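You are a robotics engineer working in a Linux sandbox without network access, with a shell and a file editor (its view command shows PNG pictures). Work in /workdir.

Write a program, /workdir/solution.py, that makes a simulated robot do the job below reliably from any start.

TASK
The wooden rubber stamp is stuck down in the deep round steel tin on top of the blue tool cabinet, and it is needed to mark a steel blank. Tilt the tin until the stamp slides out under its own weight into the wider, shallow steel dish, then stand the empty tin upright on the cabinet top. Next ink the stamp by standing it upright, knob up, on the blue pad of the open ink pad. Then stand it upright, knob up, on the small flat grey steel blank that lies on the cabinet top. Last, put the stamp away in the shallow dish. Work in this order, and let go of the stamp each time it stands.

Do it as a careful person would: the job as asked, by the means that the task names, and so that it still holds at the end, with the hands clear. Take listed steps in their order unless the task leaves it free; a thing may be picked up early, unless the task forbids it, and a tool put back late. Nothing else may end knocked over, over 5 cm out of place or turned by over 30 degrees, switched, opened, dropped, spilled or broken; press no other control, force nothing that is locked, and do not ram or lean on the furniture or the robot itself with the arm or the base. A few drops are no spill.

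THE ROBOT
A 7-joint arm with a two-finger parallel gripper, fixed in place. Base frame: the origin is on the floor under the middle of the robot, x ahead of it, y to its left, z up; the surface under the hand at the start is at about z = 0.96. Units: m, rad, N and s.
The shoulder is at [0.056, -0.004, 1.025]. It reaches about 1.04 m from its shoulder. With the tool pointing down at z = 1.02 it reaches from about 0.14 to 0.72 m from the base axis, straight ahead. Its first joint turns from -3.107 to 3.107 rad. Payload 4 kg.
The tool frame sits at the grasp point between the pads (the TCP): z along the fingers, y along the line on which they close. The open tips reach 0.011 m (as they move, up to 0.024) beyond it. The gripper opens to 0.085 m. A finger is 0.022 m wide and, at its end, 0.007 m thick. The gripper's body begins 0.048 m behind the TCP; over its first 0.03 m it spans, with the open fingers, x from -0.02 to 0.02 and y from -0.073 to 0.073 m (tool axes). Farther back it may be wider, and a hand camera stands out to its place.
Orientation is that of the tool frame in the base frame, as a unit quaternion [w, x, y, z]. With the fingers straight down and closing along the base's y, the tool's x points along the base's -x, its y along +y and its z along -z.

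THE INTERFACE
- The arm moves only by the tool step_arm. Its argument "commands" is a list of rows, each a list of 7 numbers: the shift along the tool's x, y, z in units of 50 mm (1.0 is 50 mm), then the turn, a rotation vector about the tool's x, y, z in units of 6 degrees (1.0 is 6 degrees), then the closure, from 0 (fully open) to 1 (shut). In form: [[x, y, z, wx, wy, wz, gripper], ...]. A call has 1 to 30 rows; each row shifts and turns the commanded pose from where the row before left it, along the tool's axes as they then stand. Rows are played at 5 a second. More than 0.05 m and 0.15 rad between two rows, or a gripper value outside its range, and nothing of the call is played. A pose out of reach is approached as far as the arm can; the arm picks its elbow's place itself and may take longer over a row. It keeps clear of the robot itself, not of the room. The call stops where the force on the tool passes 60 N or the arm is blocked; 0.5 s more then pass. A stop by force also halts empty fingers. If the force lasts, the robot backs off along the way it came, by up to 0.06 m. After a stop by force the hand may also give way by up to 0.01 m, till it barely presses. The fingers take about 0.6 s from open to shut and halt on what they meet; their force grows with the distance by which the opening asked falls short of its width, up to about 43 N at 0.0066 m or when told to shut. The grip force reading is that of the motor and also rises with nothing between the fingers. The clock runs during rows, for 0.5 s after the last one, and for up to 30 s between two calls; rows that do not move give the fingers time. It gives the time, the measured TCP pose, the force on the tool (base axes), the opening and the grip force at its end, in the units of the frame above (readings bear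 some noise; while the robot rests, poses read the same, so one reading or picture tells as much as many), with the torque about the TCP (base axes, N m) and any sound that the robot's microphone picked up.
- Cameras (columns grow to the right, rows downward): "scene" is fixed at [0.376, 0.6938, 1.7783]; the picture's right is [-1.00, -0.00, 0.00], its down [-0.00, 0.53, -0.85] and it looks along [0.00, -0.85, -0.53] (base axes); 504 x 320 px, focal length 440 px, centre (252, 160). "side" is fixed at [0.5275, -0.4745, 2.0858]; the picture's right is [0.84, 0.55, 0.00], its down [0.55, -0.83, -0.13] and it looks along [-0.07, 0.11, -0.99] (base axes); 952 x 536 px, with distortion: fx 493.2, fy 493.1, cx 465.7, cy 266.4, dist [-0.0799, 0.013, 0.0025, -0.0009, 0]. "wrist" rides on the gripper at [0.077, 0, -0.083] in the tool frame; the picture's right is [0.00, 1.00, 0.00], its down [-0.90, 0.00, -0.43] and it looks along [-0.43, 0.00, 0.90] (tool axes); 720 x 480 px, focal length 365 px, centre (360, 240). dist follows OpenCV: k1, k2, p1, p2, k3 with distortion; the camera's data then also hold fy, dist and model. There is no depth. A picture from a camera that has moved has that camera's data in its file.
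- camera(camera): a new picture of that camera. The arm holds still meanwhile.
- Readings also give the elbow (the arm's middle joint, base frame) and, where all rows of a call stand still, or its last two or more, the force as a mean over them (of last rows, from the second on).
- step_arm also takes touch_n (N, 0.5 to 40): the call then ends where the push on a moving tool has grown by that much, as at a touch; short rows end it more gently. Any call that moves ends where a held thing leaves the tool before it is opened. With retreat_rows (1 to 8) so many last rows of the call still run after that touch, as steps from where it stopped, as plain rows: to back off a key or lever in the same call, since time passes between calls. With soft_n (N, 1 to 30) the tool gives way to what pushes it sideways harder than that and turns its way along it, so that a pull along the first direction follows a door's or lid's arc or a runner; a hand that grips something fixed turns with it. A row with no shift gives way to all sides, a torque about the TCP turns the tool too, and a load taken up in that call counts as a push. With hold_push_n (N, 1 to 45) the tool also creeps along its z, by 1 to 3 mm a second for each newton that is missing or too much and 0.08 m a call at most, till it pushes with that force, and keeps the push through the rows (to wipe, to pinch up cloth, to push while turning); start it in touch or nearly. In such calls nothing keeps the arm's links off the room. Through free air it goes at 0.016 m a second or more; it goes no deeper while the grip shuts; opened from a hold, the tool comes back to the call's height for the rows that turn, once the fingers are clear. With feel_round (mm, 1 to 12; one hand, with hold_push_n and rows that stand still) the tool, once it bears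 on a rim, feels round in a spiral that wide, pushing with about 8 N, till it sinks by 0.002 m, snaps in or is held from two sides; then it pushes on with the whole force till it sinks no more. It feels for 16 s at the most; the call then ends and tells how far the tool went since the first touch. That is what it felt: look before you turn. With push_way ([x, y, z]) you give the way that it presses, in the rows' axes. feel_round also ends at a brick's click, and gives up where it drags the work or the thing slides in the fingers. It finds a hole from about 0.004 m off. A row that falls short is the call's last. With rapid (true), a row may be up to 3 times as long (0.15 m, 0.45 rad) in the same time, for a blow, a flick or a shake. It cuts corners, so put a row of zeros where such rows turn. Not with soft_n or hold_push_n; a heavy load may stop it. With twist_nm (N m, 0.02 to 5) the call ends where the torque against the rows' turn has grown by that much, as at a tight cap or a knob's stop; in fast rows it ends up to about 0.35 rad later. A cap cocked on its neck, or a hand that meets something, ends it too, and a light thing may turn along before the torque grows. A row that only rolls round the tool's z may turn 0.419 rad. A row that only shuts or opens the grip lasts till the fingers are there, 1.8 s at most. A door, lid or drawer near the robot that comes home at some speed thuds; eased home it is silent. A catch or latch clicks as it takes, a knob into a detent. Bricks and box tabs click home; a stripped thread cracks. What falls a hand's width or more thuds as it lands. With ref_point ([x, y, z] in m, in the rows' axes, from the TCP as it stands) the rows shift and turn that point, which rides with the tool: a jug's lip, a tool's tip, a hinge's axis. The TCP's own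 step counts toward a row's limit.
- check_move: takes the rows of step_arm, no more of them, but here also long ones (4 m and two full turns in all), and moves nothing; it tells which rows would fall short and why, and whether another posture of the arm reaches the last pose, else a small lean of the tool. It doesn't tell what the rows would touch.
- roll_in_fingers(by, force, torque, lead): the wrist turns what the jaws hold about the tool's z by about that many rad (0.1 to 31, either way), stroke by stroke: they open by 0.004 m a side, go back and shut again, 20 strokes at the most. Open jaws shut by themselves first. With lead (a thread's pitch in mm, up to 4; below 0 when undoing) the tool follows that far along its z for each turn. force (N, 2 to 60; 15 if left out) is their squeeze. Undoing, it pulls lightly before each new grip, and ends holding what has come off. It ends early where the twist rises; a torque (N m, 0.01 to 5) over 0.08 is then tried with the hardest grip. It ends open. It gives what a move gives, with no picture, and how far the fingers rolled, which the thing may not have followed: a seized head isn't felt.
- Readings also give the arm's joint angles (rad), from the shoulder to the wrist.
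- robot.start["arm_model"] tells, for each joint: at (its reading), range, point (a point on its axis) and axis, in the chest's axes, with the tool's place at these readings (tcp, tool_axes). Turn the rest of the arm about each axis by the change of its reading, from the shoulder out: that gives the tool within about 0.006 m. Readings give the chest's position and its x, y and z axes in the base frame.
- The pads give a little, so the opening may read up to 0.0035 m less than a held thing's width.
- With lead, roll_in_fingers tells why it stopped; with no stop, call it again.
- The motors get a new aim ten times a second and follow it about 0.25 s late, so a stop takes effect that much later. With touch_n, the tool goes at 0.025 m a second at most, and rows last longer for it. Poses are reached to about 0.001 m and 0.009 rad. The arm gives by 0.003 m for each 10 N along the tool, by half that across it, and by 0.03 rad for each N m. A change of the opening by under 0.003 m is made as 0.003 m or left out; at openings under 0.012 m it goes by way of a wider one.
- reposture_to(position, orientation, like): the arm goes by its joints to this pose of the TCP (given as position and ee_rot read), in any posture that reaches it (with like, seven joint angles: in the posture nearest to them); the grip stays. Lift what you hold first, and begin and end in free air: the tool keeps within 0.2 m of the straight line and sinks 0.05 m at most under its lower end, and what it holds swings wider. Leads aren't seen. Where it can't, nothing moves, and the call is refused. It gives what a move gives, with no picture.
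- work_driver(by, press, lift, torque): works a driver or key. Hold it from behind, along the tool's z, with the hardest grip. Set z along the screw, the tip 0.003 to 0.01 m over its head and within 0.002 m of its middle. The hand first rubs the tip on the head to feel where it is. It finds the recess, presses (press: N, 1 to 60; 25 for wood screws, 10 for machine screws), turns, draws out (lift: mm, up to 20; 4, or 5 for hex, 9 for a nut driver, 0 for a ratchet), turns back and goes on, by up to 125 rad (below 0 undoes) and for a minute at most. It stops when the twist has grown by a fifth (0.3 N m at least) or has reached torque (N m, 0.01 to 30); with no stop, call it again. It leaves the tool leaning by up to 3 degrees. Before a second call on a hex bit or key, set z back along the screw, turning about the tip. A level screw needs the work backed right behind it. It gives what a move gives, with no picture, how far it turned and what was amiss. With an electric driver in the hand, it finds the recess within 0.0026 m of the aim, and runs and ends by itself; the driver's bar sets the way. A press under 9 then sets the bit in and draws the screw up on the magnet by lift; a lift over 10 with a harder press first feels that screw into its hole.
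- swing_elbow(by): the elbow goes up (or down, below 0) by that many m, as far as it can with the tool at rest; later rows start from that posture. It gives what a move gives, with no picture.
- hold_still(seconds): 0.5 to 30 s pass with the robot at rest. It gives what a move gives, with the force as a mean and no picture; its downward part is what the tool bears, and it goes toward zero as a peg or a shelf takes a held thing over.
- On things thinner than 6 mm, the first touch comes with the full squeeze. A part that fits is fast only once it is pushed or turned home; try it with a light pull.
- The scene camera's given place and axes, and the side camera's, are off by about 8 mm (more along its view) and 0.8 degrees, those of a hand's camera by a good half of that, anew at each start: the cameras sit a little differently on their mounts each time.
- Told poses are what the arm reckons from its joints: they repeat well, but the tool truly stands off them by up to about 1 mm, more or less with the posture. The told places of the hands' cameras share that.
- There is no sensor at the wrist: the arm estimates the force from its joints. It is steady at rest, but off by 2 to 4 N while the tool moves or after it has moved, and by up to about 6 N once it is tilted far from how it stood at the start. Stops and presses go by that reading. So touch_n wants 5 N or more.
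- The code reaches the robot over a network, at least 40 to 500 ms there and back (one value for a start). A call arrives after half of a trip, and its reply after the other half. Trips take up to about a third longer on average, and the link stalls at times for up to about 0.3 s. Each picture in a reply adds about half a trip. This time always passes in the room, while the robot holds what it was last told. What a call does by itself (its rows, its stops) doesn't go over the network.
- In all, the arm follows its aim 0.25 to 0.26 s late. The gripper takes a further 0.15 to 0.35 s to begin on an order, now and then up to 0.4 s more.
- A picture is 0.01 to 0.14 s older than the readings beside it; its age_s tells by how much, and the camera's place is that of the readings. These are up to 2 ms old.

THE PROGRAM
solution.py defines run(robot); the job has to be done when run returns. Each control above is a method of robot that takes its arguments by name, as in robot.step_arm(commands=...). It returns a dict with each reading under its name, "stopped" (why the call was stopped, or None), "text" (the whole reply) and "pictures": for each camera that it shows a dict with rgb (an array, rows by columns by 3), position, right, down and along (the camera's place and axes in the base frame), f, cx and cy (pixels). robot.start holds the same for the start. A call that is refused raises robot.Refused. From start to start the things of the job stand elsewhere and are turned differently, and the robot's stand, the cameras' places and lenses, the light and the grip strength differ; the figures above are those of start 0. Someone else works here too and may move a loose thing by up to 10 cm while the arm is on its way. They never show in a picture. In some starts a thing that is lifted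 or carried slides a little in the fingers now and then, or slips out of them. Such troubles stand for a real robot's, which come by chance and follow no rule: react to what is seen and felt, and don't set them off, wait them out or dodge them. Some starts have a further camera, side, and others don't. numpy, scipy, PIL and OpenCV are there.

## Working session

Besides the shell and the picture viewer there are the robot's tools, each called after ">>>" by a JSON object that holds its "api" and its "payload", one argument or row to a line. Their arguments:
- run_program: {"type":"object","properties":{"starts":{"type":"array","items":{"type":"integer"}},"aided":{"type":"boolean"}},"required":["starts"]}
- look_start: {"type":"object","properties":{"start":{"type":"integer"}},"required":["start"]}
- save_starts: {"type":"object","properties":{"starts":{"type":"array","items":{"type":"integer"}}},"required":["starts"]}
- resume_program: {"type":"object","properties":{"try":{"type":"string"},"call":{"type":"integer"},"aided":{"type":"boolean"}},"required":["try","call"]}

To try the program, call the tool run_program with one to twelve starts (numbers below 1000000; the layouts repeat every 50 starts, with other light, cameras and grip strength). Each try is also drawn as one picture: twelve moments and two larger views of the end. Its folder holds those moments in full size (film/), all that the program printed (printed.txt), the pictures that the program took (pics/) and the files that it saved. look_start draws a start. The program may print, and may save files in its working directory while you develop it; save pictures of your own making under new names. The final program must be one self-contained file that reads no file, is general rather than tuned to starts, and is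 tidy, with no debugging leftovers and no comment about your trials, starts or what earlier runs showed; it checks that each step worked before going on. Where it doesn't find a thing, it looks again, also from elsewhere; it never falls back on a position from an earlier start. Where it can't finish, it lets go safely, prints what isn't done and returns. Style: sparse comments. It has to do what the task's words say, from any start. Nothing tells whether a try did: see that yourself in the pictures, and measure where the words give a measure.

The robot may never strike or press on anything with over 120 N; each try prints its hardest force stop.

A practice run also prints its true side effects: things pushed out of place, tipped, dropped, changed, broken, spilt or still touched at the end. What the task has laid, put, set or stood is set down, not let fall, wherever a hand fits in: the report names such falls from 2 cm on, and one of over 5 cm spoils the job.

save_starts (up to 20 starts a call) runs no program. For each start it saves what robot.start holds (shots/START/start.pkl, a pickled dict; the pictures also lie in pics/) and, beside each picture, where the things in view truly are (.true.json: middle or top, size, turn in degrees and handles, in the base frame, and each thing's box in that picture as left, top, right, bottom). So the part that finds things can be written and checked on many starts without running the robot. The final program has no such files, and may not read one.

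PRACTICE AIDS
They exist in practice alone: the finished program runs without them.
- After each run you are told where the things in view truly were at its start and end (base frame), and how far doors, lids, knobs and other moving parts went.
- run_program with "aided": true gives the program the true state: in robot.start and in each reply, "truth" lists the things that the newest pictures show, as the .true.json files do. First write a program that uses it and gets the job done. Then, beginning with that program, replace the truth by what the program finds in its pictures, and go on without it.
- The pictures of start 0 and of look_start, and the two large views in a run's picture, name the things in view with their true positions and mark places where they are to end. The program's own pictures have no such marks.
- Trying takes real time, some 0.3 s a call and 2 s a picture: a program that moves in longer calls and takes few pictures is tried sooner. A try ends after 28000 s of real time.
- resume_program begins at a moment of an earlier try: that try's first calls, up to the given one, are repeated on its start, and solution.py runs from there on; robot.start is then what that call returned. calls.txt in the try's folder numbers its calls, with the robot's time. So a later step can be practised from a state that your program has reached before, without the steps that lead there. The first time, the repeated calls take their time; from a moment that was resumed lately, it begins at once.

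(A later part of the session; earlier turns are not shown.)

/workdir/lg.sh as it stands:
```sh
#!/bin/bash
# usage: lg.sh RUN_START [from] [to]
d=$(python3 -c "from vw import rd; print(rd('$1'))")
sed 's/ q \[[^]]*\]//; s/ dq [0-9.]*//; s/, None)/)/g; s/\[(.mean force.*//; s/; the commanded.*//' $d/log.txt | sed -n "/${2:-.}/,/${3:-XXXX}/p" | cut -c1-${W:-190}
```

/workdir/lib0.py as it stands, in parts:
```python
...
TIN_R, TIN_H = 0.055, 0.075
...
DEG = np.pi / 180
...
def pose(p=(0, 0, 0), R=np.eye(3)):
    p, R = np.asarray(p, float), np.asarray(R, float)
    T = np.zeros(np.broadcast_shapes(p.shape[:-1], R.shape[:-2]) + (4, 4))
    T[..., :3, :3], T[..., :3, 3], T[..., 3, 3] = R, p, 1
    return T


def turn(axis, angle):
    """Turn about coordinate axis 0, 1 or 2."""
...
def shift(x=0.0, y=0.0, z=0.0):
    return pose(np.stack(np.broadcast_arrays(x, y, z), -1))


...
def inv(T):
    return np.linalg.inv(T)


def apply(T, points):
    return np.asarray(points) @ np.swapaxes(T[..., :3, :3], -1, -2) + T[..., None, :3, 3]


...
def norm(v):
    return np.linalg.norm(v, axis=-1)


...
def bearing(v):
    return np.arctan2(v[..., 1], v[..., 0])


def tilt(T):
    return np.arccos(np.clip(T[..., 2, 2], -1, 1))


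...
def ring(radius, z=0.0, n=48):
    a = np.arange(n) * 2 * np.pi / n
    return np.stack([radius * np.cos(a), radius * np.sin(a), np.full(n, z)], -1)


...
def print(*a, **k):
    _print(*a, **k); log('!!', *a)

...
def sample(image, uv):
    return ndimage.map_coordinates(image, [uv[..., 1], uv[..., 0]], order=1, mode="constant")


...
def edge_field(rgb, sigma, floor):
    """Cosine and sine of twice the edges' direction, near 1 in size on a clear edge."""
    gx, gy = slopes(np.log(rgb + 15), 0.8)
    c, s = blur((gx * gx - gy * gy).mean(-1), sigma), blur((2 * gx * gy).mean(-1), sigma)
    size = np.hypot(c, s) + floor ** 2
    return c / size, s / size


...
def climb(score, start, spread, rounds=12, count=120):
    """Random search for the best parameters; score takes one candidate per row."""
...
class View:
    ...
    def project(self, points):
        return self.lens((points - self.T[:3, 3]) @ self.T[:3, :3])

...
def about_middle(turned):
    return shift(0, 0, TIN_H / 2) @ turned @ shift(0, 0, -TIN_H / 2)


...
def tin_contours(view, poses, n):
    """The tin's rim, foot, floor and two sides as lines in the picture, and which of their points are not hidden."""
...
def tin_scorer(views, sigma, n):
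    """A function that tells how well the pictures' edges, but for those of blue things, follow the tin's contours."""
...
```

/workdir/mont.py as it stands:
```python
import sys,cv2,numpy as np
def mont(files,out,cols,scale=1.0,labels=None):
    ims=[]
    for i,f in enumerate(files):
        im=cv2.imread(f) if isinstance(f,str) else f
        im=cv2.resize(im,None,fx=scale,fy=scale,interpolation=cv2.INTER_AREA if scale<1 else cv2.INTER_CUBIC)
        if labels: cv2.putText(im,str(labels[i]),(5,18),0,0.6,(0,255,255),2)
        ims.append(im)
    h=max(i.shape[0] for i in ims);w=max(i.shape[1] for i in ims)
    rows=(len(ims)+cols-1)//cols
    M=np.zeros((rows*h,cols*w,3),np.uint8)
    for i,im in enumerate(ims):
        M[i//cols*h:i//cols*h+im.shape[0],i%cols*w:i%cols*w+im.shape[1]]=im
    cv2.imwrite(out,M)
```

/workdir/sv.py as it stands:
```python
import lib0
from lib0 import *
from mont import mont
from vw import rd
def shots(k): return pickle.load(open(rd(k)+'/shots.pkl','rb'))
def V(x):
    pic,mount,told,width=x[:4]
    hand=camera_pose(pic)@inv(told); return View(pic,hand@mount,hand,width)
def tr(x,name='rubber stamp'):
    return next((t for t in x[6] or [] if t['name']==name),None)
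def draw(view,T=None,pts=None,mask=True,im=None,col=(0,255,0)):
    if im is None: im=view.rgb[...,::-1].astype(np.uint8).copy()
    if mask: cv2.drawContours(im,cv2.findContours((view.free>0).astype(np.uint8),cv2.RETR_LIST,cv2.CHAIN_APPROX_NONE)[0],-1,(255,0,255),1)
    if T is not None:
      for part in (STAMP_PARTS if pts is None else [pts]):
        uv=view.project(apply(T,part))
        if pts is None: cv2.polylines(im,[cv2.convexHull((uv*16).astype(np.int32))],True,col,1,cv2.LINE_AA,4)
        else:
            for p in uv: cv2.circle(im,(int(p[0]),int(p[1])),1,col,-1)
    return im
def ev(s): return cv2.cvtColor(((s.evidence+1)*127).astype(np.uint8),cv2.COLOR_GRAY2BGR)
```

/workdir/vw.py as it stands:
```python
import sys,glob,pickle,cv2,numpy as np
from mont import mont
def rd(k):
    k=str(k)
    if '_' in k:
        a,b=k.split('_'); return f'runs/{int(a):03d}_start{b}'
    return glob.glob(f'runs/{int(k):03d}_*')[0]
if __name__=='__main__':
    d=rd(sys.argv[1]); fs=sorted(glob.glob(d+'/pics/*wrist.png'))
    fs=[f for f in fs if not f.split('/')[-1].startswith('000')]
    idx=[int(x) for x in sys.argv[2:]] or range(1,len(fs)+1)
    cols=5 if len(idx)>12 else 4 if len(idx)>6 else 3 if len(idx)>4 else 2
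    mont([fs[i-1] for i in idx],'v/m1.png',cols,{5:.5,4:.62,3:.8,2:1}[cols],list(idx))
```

>>> {"api": "run_program", "payload": {
  "starts": [100,101,103,105,114,121,126,134],
  "aided": true
}}

```text
start 100: the program ran to its end; ended at 398 s after 107 calls; force stops 0; side effects: scrap tin was dropped, not set down; picture: runs/018_start100/film.png
truly, at the start (base frame, m): scrap tin middle [0.55, -0.268, 0.997], turned -90.0 degrees; steel parts dish middle [0.509, -0.46, 0.981], turned -95.0 degrees; tool cabinet top top [0.476, -0.42, 0.96], turned -90.0 degrees; rubber stamp middle [0.55, -0.268, 1.003], turned -90.0 degrees; ink pad middle [0.348, -0.536, 0.968], turned 1.0 degrees; short steel blank middle [0.38, -0.257, 0.964], turned -77.0 degrees; top tool cabinet drawer middle [0.377, -0.42, 0.872], slid to 0.0 (shut 0.0, open 0.375)
truly, at the end (base frame, m): scrap tin middle [0.408, -0.536, 1.025], turned -37.0 degrees; steel parts dish middle [0.509, -0.46, 0.981], turned -95.0 degrees; tool cabinet top top [0.476, -0.42, 0.96], turned -90.0 degrees; rubber stamp middle [0.517, -0.465, 0.99], turned -85.0 degrees; ink pad middle [0.346, -0.537, 0.968], turned 0.0 degrees; short steel blank middle [0.38, -0.257, 0.964], turned -77.0 degrees; top tool cabinet drawer middle [0.377, -0.42, 0.872], slid to 0.0 (shut 0.0, open 0.375); masking tape middle [0.61, -0.618, 0.972], turned -90.0 degrees; second tool cabinet drawer middle [0.377, -0.42, 0.779], slid to 0.0 (shut 0.0, open 0.375)
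truly, parts that move: top tool cabinet drawer slides from 0 (shut) to 375 (open) mm: 0 at the start, 0 to 0 on the way, 0 at the end; second tool cabinet drawer slides from 0 (shut) to 375 (open) mm: 0 at the start, 0 to 0 on the way, 0 at the end; third tool cabinet drawer slides from 0 (shut) to 375 (open) mm: 0 at the start, 0 to 0 on the way, 0 at the end
the tin has slipped out of the fingers
there is no way to grip the fallen tin
there is no way to grip the fallen tin
there is no way to grip the fallen tin
there is no way to grip the fallen tin
there is no way to grip the fallen tin
there is no way to grip the fallen tin
Not done: pour the stamp into the dish; stand the tin on the cabinet; ink the stamp; stand the stamp on the blank; put the stamp in the dish

start 101: the program ran to its end; ended at 396 s after 103 calls; force stops 0; side effects: none; picture: runs/018_start101/film.png
truly, at the start (base frame, m): scrap tin middle [0.6, -0.1, 0.997], turned -90.0 degrees; steel parts dish middle [0.59, -0.25, 0.981], turned -90.0 degrees; tool cabinet top top [0.526, -0.32, 0.96], turned -90.0 degrees; rubber stamp middle [0.6, -0.1, 1.003], turned -90.0 degrees; ink pad middle [0.436, -0.559, 0.968], turned 119.0 degrees; short steel blank middle [0.422, -0.195, 0.964], turned -136.0 degrees; top tool cabinet drawer middle [0.427, -0.32, 0.872], slid to 0.0 (shut 0.0, open 0.375)
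truly, at the end (base frame, m): scrap tin middle [0.488, -0.388, 0.997], turned 15.0 degrees; steel parts dish middle [0.59, -0.25, 0.981], turned -90.0 degrees; tool cabinet top top [0.526, -0.32, 0.96], turned -90.0 degrees; rubber stamp middle [0.483, -0.388, 0.98], turned -20.0 degrees; ink pad middle [0.436, -0.559, 0.968], turned 119.0 degrees; short steel blank middle [0.422, -0.195, 0.964], turned -136.0 degrees; top tool cabinet drawer middle [0.427, -0.32, 0.872], slid to 0.0 (shut 0.0, open 0.375); masking tape middle [0.66, -0.45, 0.972], turned -90.0 degrees; second tool cabinet drawer middle [0.427, -0.32, 0.779], slid to 0.0 (shut 0.0, open 0.375)
truly, parts that move: top tool cabinet drawer slides from 0 (shut) to 375 (open) mm: 0 at the start, 0 to 0 on the way, 0 at the end; second tool cabinet drawer slides from 0 (shut) to 375 (open) mm: 0 at the start, 0 to 0 on the way, 0 at the end; third tool cabinet drawer slides from 0 (shut) to 375 (open) mm: 0 at the start, 0 to 0 on the way, 0 at the end
the tin has slipped out of the fingers
there is no way to grip the fallen tin
there is no way to grip the fallen tin
there is no way to grip the fallen tin
there is no way to grip the fallen tin
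there is no way to grip the fallen tin
there is no way to grip the fallen tin
Not done: pour the stamp into the dish; stand the tin on the cabinet; ink the stamp; stand the stamp on the blank; put the stamp in the dish

start 103: the program ran to its end; ended at 373 s after 107 calls; force stops 0; side effects: scrap tin was dropped, not set down; picture: runs/018_start103/film.png
truly, at the start (base frame, m): scrap tin middle [0.6, -0.215, 0.997], turned -90.0 degrees; steel parts dish middle [0.59, -0.365, 0.981], turned -90.0 degrees; tool cabinet top top [0.526, -0.37, 0.96], turned -90.0 degrees; rubber stamp middle [0.6, -0.215, 1.003], turned -90.0 degrees; ink pad middle [0.497, -0.572, 0.968], turned 139.0 degrees; short steel blank middle [0.36, -0.131, 0.964], turned -28.0 degrees
truly, at the end (base frame, m): scrap tin middle [0.653, -0.241, 0.997], turned -54.0 degrees; steel parts dish middle [0.59, -0.365, 0.981], turned -90.0 degrees; tool cabinet top top [0.526, -0.37, 0.96], turned -90.0 degrees; rubber stamp middle [0.599, -0.354, 0.99], turned 163.0 degrees; ink pad middle [0.497, -0.572, 0.968], turned 139.0 degrees; short steel blank middle [0.36, -0.131, 0.964], turned -28.0 degrees; top tool cabinet drawer middle [0.427, -0.37, 0.872], slid to 0.0 (shut 0.0, open 0.375); masking tape middle [0.66, -0.565, 0.972], turned -90.0 degrees; second tool cabinet drawer middle [0.427, -0.37, 0.779], slid to 0.0 (shut 0.0, open 0.375)
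truly, parts that move: top tool cabinet drawer slides from 0 (shut) to 375 (open) mm: 0 at the start, 0 to 0 on the way, 0 at the end; second tool cabinet drawer slides from 0 (shut) to 375 (open) mm: 0 at the start, 0 to 0 on the way, 0 at the end; third tool cabinet drawer slides from 0 (shut) to 375 (open) mm: 0 at the start, 0 to 0 on the way, 0 at the end
the tin has slipped out of the fingers
there is no way to grip the fallen tin
there is no way to grip the fallen tin
there is no way to grip the fallen tin
there is no way to grip the fallen tin
there is no way to grip the fallen tin
there is no way to grip the fallen tin
Not done: pour the stamp into the dish; stand the tin on the cabinet; ink the stamp; stand the stamp on the blank; put the stamp in the dish

start 105: the program ran to its end; ended at 397 s after 111 calls; force stops 0; side effects: scrap tin was dropped, not set down; picture: runs/018_start105/film.png
truly, at the start (base frame, m): scrap tin middle [0.6, -0.247, 0.997], turned -90.0 degrees; steel parts dish middle [0.566, -0.437, 0.981], turned 93.0 degrees; tool cabinet top top [0.526, -0.42, 0.96], turned -90.0 degrees; rubber stamp middle [0.6, -0.247, 1.003], turned -90.0 degrees; ink pad middle [0.387, -0.383, 0.968], turned 7.0 degrees; short steel blank middle [0.422, -0.233, 0.964], turned -110.0 degrees
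truly, at the end (base frame, m): scrap tin middle [0.484, -0.541, 1.016], turned -18.0 degrees; steel parts dish middle [0.566, -0.437, 0.981], turned 93.0 degrees; tool cabinet top top [0.526, -0.42, 0.96], turned -90.0 degrees; rubber stamp middle [0.593, -0.431, 0.99], turned -127.0 degrees; ink pad middle [0.387, -0.383, 0.968], turned 7.0 degrees; short steel blank middle [0.422, -0.233, 0.964], turned -110.0 degrees; top tool cabinet drawer middle [0.427, -0.42, 0.872], slid to 0.0 (shut 0.0, open 0.375); masking tape middle [0.66, -0.597, 0.972], turned -90.0 degrees; second tool cabinet drawer middle [0.427, -0.42, 0.779], slid to 0.0 (shut 0.0, open 0.375)
truly, parts that move: top tool cabinet drawer slides from 0 (shut) to 375 (open) mm: 0 at the start, 0 to 0 on the way, 0 at the end; second tool cabinet drawer slides from 0 (shut) to 375 (open) mm: 0 at the start, 0 to 0 on the way, 0 at the end; third tool cabinet drawer slides from 0 (shut) to 375 (open) mm: 0 at the start, 0 to 0 on the way, 0 at the end
the tin has slipped out of the fingers
there is no way to grip the fallen tin
there is no way to grip the fallen tin
there is no way to grip the fallen tin
there is no way to grip the fallen tin
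there is no way to grip the fallen tin
there is no way to grip the fallen tin
Not done: pour the stamp into the dish; stand the tin on the cabinet; ink the stamp; stand the stamp on the blank; put the stamp in the dish

start 114: the program ran to its end; ended at 382 s after 108 calls; force stops 0; side effects: scrap tin tipped; picture: runs/018_start114/film.png
truly, at the start (base frame, m): scrap tin middle [0.578, -0.31, 0.997], turned -90.0 degrees; steel parts dish middle [0.58, -0.49, 0.981], turned -67.0 degrees; tool cabinet top top [0.476, -0.42, 0.96], turned -90.0 degrees; rubber stamp middle [0.578, -0.31, 1.003], turned -90.0 degrees; ink pad middle [0.372, -0.445, 0.968], turned -15.0 degrees; short steel blank middle [0.32, -0.185, 0.964], turned -70.0 degrees
truly, at the end (base frame, m): scrap tin middle [0.644, -0.572, 1.024], turned 18.0 degrees; steel parts dish middle [0.58, -0.49, 0.981], turned -67.0 degrees; tool cabinet top top [0.476, -0.42, 0.96], turned -90.0 degrees; rubber stamp middle [0.594, -0.469, 0.99], turned -84.0 degrees; ink pad middle [0.372, -0.445, 0.968], turned -15.0 degrees; short steel blank middle [0.32, -0.185, 0.964], turned -70.0 degrees; top tool cabinet drawer middle [0.377, -0.42, 0.872], slid to 0.0 (shut 0.0, open 0.375); second tool cabinet drawer middle [0.377, -0.42, 0.779], slid to 0.0 (shut 0.0, open 0.375); masking tape middle [0.638, -0.667, 0.972], turned -91.0 degrees
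truly, parts that move: top tool cabinet drawer slides from 0 (shut) to 375 (open) mm: 0 at the start, 0 to 0 on the way, 0 at the end; second tool cabinet drawer slides from 0 (shut) to 375 (open) mm: 0 at the start, 0 to 0 on the way, 0 at the end
the tin has slipped out of the fingers
there is no way to grip the fallen tin
there is no way to grip the fallen tin
there is no way to grip the fallen tin
there is no way to grip the fallen tin
there is no way to grip the fallen tin
there is no way to grip the fallen tin
Not done: pour the stamp into the dish; stand the tin on the cabinet; ink the stamp; stand the stamp on the blank; put the stamp in the dish

start 121: the program ran to its end; ended at 446 s after 107 calls; force stops 0; side effects: scrap tin was dropped, not set down; picture: runs/018_start121/film.png
truly, at the start (base frame, m): scrap tin middle [0.54, 0.309, 0.997], turned -45.0 degrees; steel parts dish middle [0.668, 0.183, 0.981], turned 44.0 degrees; tool cabinet top top [0.598, 0.146, 0.96], turned -45.0 degrees; rubber stamp middle [0.54, 0.309, 1.003], turned -45.0 degrees; ink pad middle [0.69, -0.042, 0.968], turned 109.0 degrees; short steel blank middle [0.366, 0.26, 0.964], turned -86.0 degrees
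truly, at the end (base frame, m): scrap tin middle [0.705, 0.061, 1.017], turned 19.0 degrees; steel parts dish middle [0.668, 0.183, 0.981], turned 44.0 degrees; tool cabinet top top [0.598, 0.146, 0.96], turned -45.0 degrees; rubber stamp middle [0.68, 0.196, 0.99], turned -82.0 degrees; ink pad middle [0.691, -0.044, 0.968], turned 109.0 degrees; short steel blank middle [0.366, 0.26, 0.964], turned -86.0 degrees; top tool cabinet drawer middle [0.528, 0.076, 0.872], slid to 0.0 (shut 0.0, open 0.375); masking tape middle [0.829, 0.104, 0.972], turned -45.0 degrees
truly, parts that move: top tool cabinet drawer slides from 0 (shut) to 375 (open) mm: 0 at the start, 0 to 0 on the way, 0 at the end; second tool cabinet drawer slides from 0 (shut) to 375 (open) mm: 0 at the start, 0 to 0 on the way, 0 at the end
the tin has slipped out of the fingers
there is no way to grip the fallen tin
there is no way to grip the fallen tin
there is no way to grip the fallen tin
there is no way to grip the fallen tin
there is no way to grip the fallen tin
there is no way to grip the fallen tin
Not done: pour the stamp into the dish; stand the tin on the cabinet; ink the stamp; stand the stamp on the blank; put the stamp in the dish

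start 126: the program ran to its end; ended at 374 s after 102 calls; force stops 0; side effects: scrap tin was dropped, not set down; picture: runs/018_start126/film.png
truly, at the start (base frame, m): scrap tin middle [0.55, -0.219, 0.997], turned -90.0 degrees; steel parts dish middle [0.624, -0.402, 0.981], turned -107.0 degrees; tool cabinet top top [0.476, -0.37, 0.96], turned -90.0 degrees; rubber stamp middle [0.55, -0.219, 1.003], turned -90.0 degrees; ink pad middle [0.359, -0.549, 0.968], turned -100.0 degrees; short steel blank middle [0.372, -0.269, 0.964], turned 163.0 degrees
truly, at the end (base frame, m): scrap tin middle [0.519, -0.491, 0.997], turned -82.0 degrees; steel parts dish middle [0.624, -0.402, 0.981], turned -107.0 degrees; tool cabinet top top [0.476, -0.37, 0.96], turned -90.0 degrees; rubber stamp middle [0.518, -0.488, 0.98], turned -62.0 degrees; ink pad middle [0.359, -0.549, 0.968], turned -100.0 degrees; short steel blank middle [0.372, -0.269, 0.964], turned 163.0 degrees; top tool cabinet drawer middle [0.377, -0.37, 0.872], slid to 0.0 (shut 0.0, open 0.375); masking tape middle [0.61, -0.569, 0.972], turned -90.0 degrees; second tool cabinet drawer middle [0.377, -0.37, 0.779], slid to 0.0 (shut 0.0, open 0.375)
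truly, parts that move: top tool cabinet drawer slides from 0 (shut) to 375 (open) mm: 0 at the start, 0 to 0 on the way, 0 at the end; second tool cabinet drawer slides from 0 (shut) to 375 (open) mm: 0 at the start, 0 to 0 on the way, 0 at the end; third tool cabinet drawer slides from 0 (shut) to 375 (open) mm: 0 at the start, 0 to 0 on the way, 0 at the end
the tin has slipped out of the fingers
there is no way to grip the fallen tin
there is no way to grip the fallen tin
there is no way to grip the fallen tin
there is no way to grip the fallen tin
there is no way to grip the fallen tin
there is no way to grip the fallen tin
Not done: pour the stamp into the dish; stand the tin on the cabinet; ink the stamp; stand the stamp on the blank; put the stamp in the dish

start 134: the program ran to its end; ended at 418 s after 109 calls; force stops 0; side effects: none; picture: runs/018_start134/film.png
truly, at the start (base frame, m): scrap tin middle [0.55, -0.092, 0.997], turned -90.0 degrees; steel parts dish middle [0.391, -0.279, 0.981], turned 30.0 degrees; tool cabinet top top [0.476, -0.32, 0.96], turned -90.0 degrees; rubber stamp middle [0.55, -0.092, 1.003], turned -90.0 degrees; ink pad middle [0.425, -0.483, 0.968], turned -158.0 degrees; short steel blank middle [0.382, -0.105, 0.964], turned -153.0 degrees; top tool cabinet drawer middle [0.377, -0.32, 0.872], slid to 0.0 (shut 0.0, open 0.375)
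truly, at the end (base frame, m): scrap tin middle [0.347, -0.384, 1.02], turned 25.0 degrees; steel parts dish middle [0.391, -0.279, 0.981], turned 30.0 degrees; tool cabinet top top [0.476, -0.32, 0.96], turned -90.0 degrees; rubber stamp middle [0.42, -0.279, 0.99], turned -81.0 degrees; ink pad middle [0.426, -0.486, 0.968], turned -158.0 degrees; short steel blank middle [0.382, -0.105, 0.964], turned -153.0 degrees; top tool cabinet drawer middle [0.377, -0.32, 0.872], slid to 0.0 (shut 0.0, open 0.375); masking tape middle [0.61, -0.442, 0.972], turned -90.0 degrees; second tool cabinet drawer middle [0.377, -0.32, 0.779], slid to 0.0 (shut 0.0, open 0.375)
truly, parts that move: top tool cabinet drawer slides from 0 (shut) to 375 (open) mm: 0 at the start, 0 to 0 on the way, 0 at the end; second tool cabinet drawer slides from 0 (shut) to 375 (open) mm: 0 at the start, 0 to 0 on the way, 0 at the end
the tin has slipped out of the fingers
there is no way to grip the fallen tin
there is no way to grip the fallen tin
there is no way to grip the fallen tin
there is no way to grip the fallen tin
there is no way to grip the fallen tin
there is no way to grip the fallen tin
Not done: pour the stamp into the dish; stand the tin on the cabinet; ink the stamp; stand the stamp on the blank; put the stamp in the dish
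```

```bash
cd /workdir; W=230 ./lg.sh 18_103 DROP "there is no way" | grep -v "find \|move \|grip " | head -40
```

```text
DROP 76.842 True
!! the tin has slipped out of the fingers
  choose plan_look 389 tried 1 comfort 0.513 cost 0.156
picture 10 ('p tin', [0.653, -0.241, 0.997], -54.0, 0) ('stamp', [0.599, -0.354, 0.99], 163.0, 89, [[0.592, -0.375, 0.99]])
MOVED tin
  choose plan_look 398 tried 1 comfort 0.351 cost 0.354
picture 11 ('p tin', [0.653, -0.241, 0.997], -54.0, 0) ('stamp', [0.599, -0.354, 0.99], 163.0, 89, [[0.592, -0.375, 0.99]])
  choose plan_look 397 tried 1 comfort 0.398 cost 0.336
picture 12 ('p tin', [0.653, -0.241, 0.997], -54.0, 0) ('stamp', [0.599, -0.354, 0.99], 163.0, 89, [[0.592, -0.375, 0.99]])
  choose plan_look 389 tried 1 comfort 0.497 cost 0.063
picture 13 ('p tin', [0.653, -0.241, 0.997], -54.0, 0) ('stamp', [0.599, -0.354, 0.99], 163.0, 89, [[0.592, -0.375, 0.99]])
  fallen tin (0.77, [0.652, -0.244, 0.998], 0, 16) (0.77, [0.652, -0.244, 0.998], 0, 14) (0.77, [0.652, -0.244, 0.998], 0, 12) (0.55, [0.662, -0.244, 1.01], 21, 172)
  choose plan_look 388 tried 1 comfort 0.551 cost 0.054
picture 14 ('p tin', [0.653, -0.241, 0.997], -54.0, 0) ('stamp', [0.599, -0.354, 0.99], 163.0, 89, [[0.592, -0.375, 0.99]])
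  fallen tin (0.85, [0.652, -0.243, 0.999], 179, -67) (0.77, [0.653, -0.244, 0.997], 0, 28) (0.77, [0.653, -0.244, 0.997], 0, 20) (0.77, [0.653, -0.244, 0.997], 0, 25)
  choose plan_retrieve 0 tried 1 comfort 0.0 cost inf
  choose plan_posture 57 tried 1 comfort 0.724 cost 0.03
  reposture [-0.801, 0.211, -0.0, 1.184, -0.007, 1.317, 0.016] [-0.789, 0.209, 0.021, 1.187, -0.016, 1.312, 0.024] 120.7
  choose plan_retrieve 0 tried 1 comfort 0.0 cost inf
```

```bash
cd /workdir; export OMP_NUM_THREADS=1 OPENBLAS_NUM_THREADS=1; for n in 100 101 105 114 121 126 134; do echo $n; W=200 ./lg.sh 18_$n DROP "there is no way" | grep "fallen tin (\|plan_retr" | head -4; done; cat > t40.py <<'E'
from sv import *
# floor edge agreement on tins whose pose is fitted by rim, foot and sides
acc=[]
for n in '100 103 105 114 121 134'.split():
    S=shots('18_'+n); t=tr(S[-1],'scrap tin') or tr(S[-2],'scrap tin')
    S=[x for x in S[-12:] if tr(x,'scrap tin') and norm(np.array(tr(x,'scrap tin')['centre'])-t['centre'])<0.003]
    views=[V(x) for x in S]
    sc=tin_scorer(views[:6],3.0,24); hs=np.arange(0,360,10)*DEG
    for tl in {t['tilt']}:
        P=pose(t['centre'])@turn(2,hs)@turn(1,tl*DEG)@shift(0,0,-TIN_H/2); T=P[sc(P).argmax()]
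    sc=tin_scorer(views[:6],1.3,40)
    f=lambda X: pose(X[:,:3])@T@about_middle(turn(0,X[:,3])@turn(1,X[:,4]))
    b,v=climb(lambda X:sc(f(X)),np.zeros(5),np.array([.002,.002,.002,.04,.04])); T=f(b[None])[0]
    print(n,t['tilt'],round(v,2),round(tilt(T)/DEG))
    for v in views[:8]:
        c,s=edge_field(v.rgb,1.3,0.03); row=[]
        sh=np.broadcast_to(tin_contours(v,T[None],60)[2][1],(1,60))[0]
        eye=(inv(T)@v.T[:,3])[:3]; F=T@turn(2,bearing(eye)+np.pi)
        for r,z in ((0.046,0.002),(0.048,0.002),(0.050,0.002),(0.052,0.002),(0.048,0.004),(0.050,0.004),(0.051,0.004),(0.052,0.004),(0.052,0.007)):
            uv=v.project(apply(F,ring(r,z,60))); tw=2*bearing(np.gradient(uv,axis=0)); w=sample(v.free,uv)*sh
            row.append(-(w*(sample(c,uv)*np.cos(tw)+sample(s,uv)*np.sin(tw))).sum()/max(w.sum(),1))
        if w.sum()>8: acc.append(row); print('   ',int(w.sum()),np.round(row,2))
print(np.round(np.mean(acc,0),2))
E
python3 t40.py
```

```text
100
  fallen tin (0.7, [0.406, -0.538, 1.027], 16, -138) (0.7, [0.406, -0.538, 1.027], 16, -138) (0.7, [0.406, -0.538, 1.027], 16, -138) (0.45, [0.402, -0.553, 1.018], 22, 103)
  fallen tin (0.76, [0.406, -0.538, 1.028], 165, 41) (0.72, [0.407, -0.537, 1.024], 18, -139) (0.72, [0.407, -0.537, 1.025], 18, -139) (0.72, [0.407, -0.537, 1.024], 18, -139)
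  choose plan_retrieve 0 tried 1 comfort 0.0 cost inf
  choose plan_retrieve 0 tried 1 comfort 0.0 cost inf
101
  fallen tin (0.72, [0.489, -0.387, 1.001], 1, 111) (0.72, [0.489, -0.387, 1.001], 1, 84) (0.72, [0.489, -0.387, 1.001], 1, 84) (0.72, [0.49, -0.387, 1.001], 1, 34)
  fallen tin (0.79, [0.489, -0.387, 1.0], 180, 35) (0.74, [0.489, -0.387, 1.002], 1, 80) (0.74, [0.489, -0.387, 1.002], 1, 79) (0.74, [0.489, -0.387, 1.001], 1, 78)
  choose plan_retrieve 0 tried 1 comfort 0.0 cost inf
  choose plan_retrieve 0 tried 1 comfort 0.0 cost inf
105
  fallen tin (0.77, [0.485, -0.54, 1.015], 26, -122) (0.77, [0.485, -0.54, 1.015], 26, -122) (0.77, [0.485, -0.54, 1.015], 26, -122) (0.52, [0.489, -0.553, 1.016], 147, -44)
  fallen tin (0.83, [0.485, -0.541, 1.016], 156, 57) (0.78, [0.485, -0.54, 1.015], 26, -123) (0.78, [0.485, -0.54, 1.015], 26, -123) (0.78, [0.485, -0.54, 1.015], 26, -123)
  choose plan_retrieve 0 tried 1 comfort 0.0 cost inf
  choose plan_retrieve 0 tried 1 comfort 0.0 cost inf
114
  fallen tin (0.65, [0.646, -0.572, 1.023], 47, -55) (0.49, [0.382, -0.459, 1.031], 99, 167) (0.49, [0.382, -0.459, 1.031], 99, 167) (0.47, [0.381, -0.459, 1.032], 81, -13)
  fallen tin (0.69, [0.646, -0.572, 1.024], 47, -55) (0.69, [0.646, -0.572, 1.024], 47, -55) (0.68, [0.646, -0.573, 1.024], 133, 125) (0.49, [0.382, -0.459, 1.031], 99, 167)
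  choose plan_retrieve 0 tried 1 comfort 0.0 cost inf
  choose plan_retrieve 0 tried 1 comfort 0.0 cost inf
121
  fallen tin (0.73, [0.703, 0.06, 1.014], 27, -69) (0.73, [0.703, 0.06, 1.014], 27, -69) (0.48, [0.671, 0.171, 1.032], 147, 39) (0.43, [0.659, 0.163, 1.035], 14, -108)
  fallen tin (0.78, [0.704, 0.059, 1.017], 154, 111) (0.75, [0.703, 0.06, 1.014], 27, -69) (0.75, [0.703, 0.06, 1.014], 27, -69) (0.75, [0.703, 0.06, 1.014], 27, -69)
  choose plan_retrieve 0 tried 1 comfort 0.0 cost inf
  choose plan_retrieve 0 tried 1 comfort 0.0 cost inf
126
  fallen tin (0.69, [0.519, -0.487, 0.998], 2, 89) (0.69, [0.519, -0.487, 0.997], 2, 89) (0.69, [0.519, -0.487, 0.998], 1, 89) (0.69, [0.518, -0.487, 0.998], 2, 131)
  fallen tin (0.83, [0.518, -0.487, 0.998], 175, 120) (0.71, [0.519, -0.488, 0.998], 1, 91) (0.71, [0.518, -0.488, 0.998], 1, 91) (0.71, [0.519, -0.488, 0.998], 1, 92)
  choose plan_retrieve 0 tried 1 comfort 0.0 cost inf
  choose plan_retrieve 0 tried 1 comfort 0.0 cost inf
134
  fallen tin (0.71, [0.345, -0.385, 1.022], 34, -109) (0.69, [0.346, -0.384, 1.025], 33, -110) (0.34, [0.394, -0.264, 1.033], 112, -107) (0.31, [0.345, -0.384, 1.03], 40, 68)
  fallen tin (0.74, [0.345, -0.386, 1.022], 147, 71) (0.73, [0.346, -0.385, 1.021], 34, -109) (0.73, [0.346, -0.385, 1.021], 33, -113) (0.68, [0.345, -0.385, 1.023], 33, -110)
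  choose plan_retrieve 0 tried 1 comfort 0.0 cost inf
  choose plan_retrieve 0 tried 1 comfort 0.0 cost inf
100 17 0.73 17
    60 [0.12 0.38 0.63 0.72 0.43 0.65 0.71 0.71 0.68]
    60 [0.12 0.3  0.55 0.65 0.35 0.57 0.62 0.64 0.62]
    31 [0.42 0.48 0.54 0.53 0.5  0.55 0.54 0.5  0.44]
    23 [0.45 0.41 0.3  0.19 0.36 0.27 0.23 0.21 0.21]
    19 [0.35 0.54 0.65 0.67 0.69 0.7  0.68 0.63 0.29]
    60 [0.14 0.42 0.65 0.73 0.46 0.68 0.72 0.72 0.7 ]
    60 [0.14 0.33 0.55 0.67 0.38 0.56 0.63 0.66 0.62]
    31 [0.43 0.49 0.54 0.54 0.5  0.55 0.54 0.51 0.45]
103 0 0.78 0
    39 [0.2  0.43 0.55 0.55 0.49 0.56 0.55 0.54 0.48]
    60 [0.32 0.49 0.58 0.57 0.5  0.59 0.59 0.56 0.53]
    60 [0.28 0.37 0.52 0.6  0.38 0.52 0.58 0.6  0.6 ]
    29 [0.48 0.54 0.58 0.57 0.56 0.58 0.57 0.55 0.49]
    33 [0.35 0.46 0.47 0.47 0.47 0.49 0.48 0.46 0.38]
    39 [0.21 0.41 0.54 0.54 0.47 0.54 0.54 0.53 0.48]
    60 [0.33 0.5  0.6  0.58 0.51 0.61 0.6  0.56 0.53]
    60 [0.28 0.38 0.54 0.62 0.39 0.54 0.59 0.61 0.6 ]
105 25 0.78 25
    39 [0.24 0.48 0.61 0.6  0.54 0.61 0.61 0.58 0.54]
    47 [0.09 0.29 0.52 0.68 0.36 0.56 0.64 0.68 0.65]
    27 [0.62 0.61 0.56 0.48 0.6  0.55 0.51 0.45 0.38]
    17 [0.57 0.55 0.54 0.53 0.57 0.56 0.54 0.51 0.42]
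    37 [0.42 0.58 0.61 0.6  0.61 0.6  0.6  0.59 0.55]
    51 [0.18 0.4  0.56 0.65 0.45 0.57 0.63 0.65 0.63]
    49 [0.1  0.36 0.53 0.66 0.42 0.56 0.63 0.65 0.6 ]
    27 [0.62 0.6  0.55 0.48 0.59 0.53 0.5  0.45 0.38]
114 47 0.74 47
    9 [0.79 0.73 0.8  0.86 0.83 0.87 0.87 0.84 0.4 ]
    9 [0.76 0.72 0.79 0.86 0.82 0.87 0.86 0.83 0.41]
121 27 0.75 27
    31 [0.32 0.59 0.69 0.65 0.66 0.69 0.66 0.58 0.42]
    49 [0.33 0.53 0.63 0.64 0.56 0.63 0.63 0.63 0.61]
    27 [0.68 0.66 0.61 0.6  0.67 0.6  0.59 0.59 0.56]
    29 [0.62 0.63 0.62 0.59 0.64 0.63 0.62 0.6  0.62]
    17 [0.59 0.59 0.57 0.54 0.59 0.57 0.55 0.53 0.5 ]
    31 [0.34 0.58 0.66 0.64 0.63 0.66 0.64 0.57 0.4 ]
    35 [0.39 0.61 0.66 0.65 0.64 0.66 0.65 0.64 0.56]
    25 [0.68 0.63 0.55 0.5  0.64 0.53 0.5  0.47 0.41]
134 34 0.75 33
    37 [0.42 0.61 0.75 0.76 0.64 0.76 0.76 0.71 0.58]
    60 [0.34 0.58 0.72 0.69 0.6  0.72 0.71 0.66 0.6 ]
    23 [0.6  0.56 0.51 0.43 0.58 0.52 0.45 0.37 0.21]
    21 [0.5  0.55 0.6  0.63 0.64 0.68 0.67 0.63 0.5 ]
    22 [0.64 0.7  0.75 0.75 0.71 0.77 0.76 0.7  0.5 ]
    60 [0.45 0.6  0.67 0.62 0.61 0.66 0.64 0.59 0.54]
    25 [0.58 0.57 0.59 0.51 0.61 0.6  0.55 0.47 0.36]
[0.4  0.52 0.6  0.6  0.55 0.61 0.61 0.59 0.5 ]
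```

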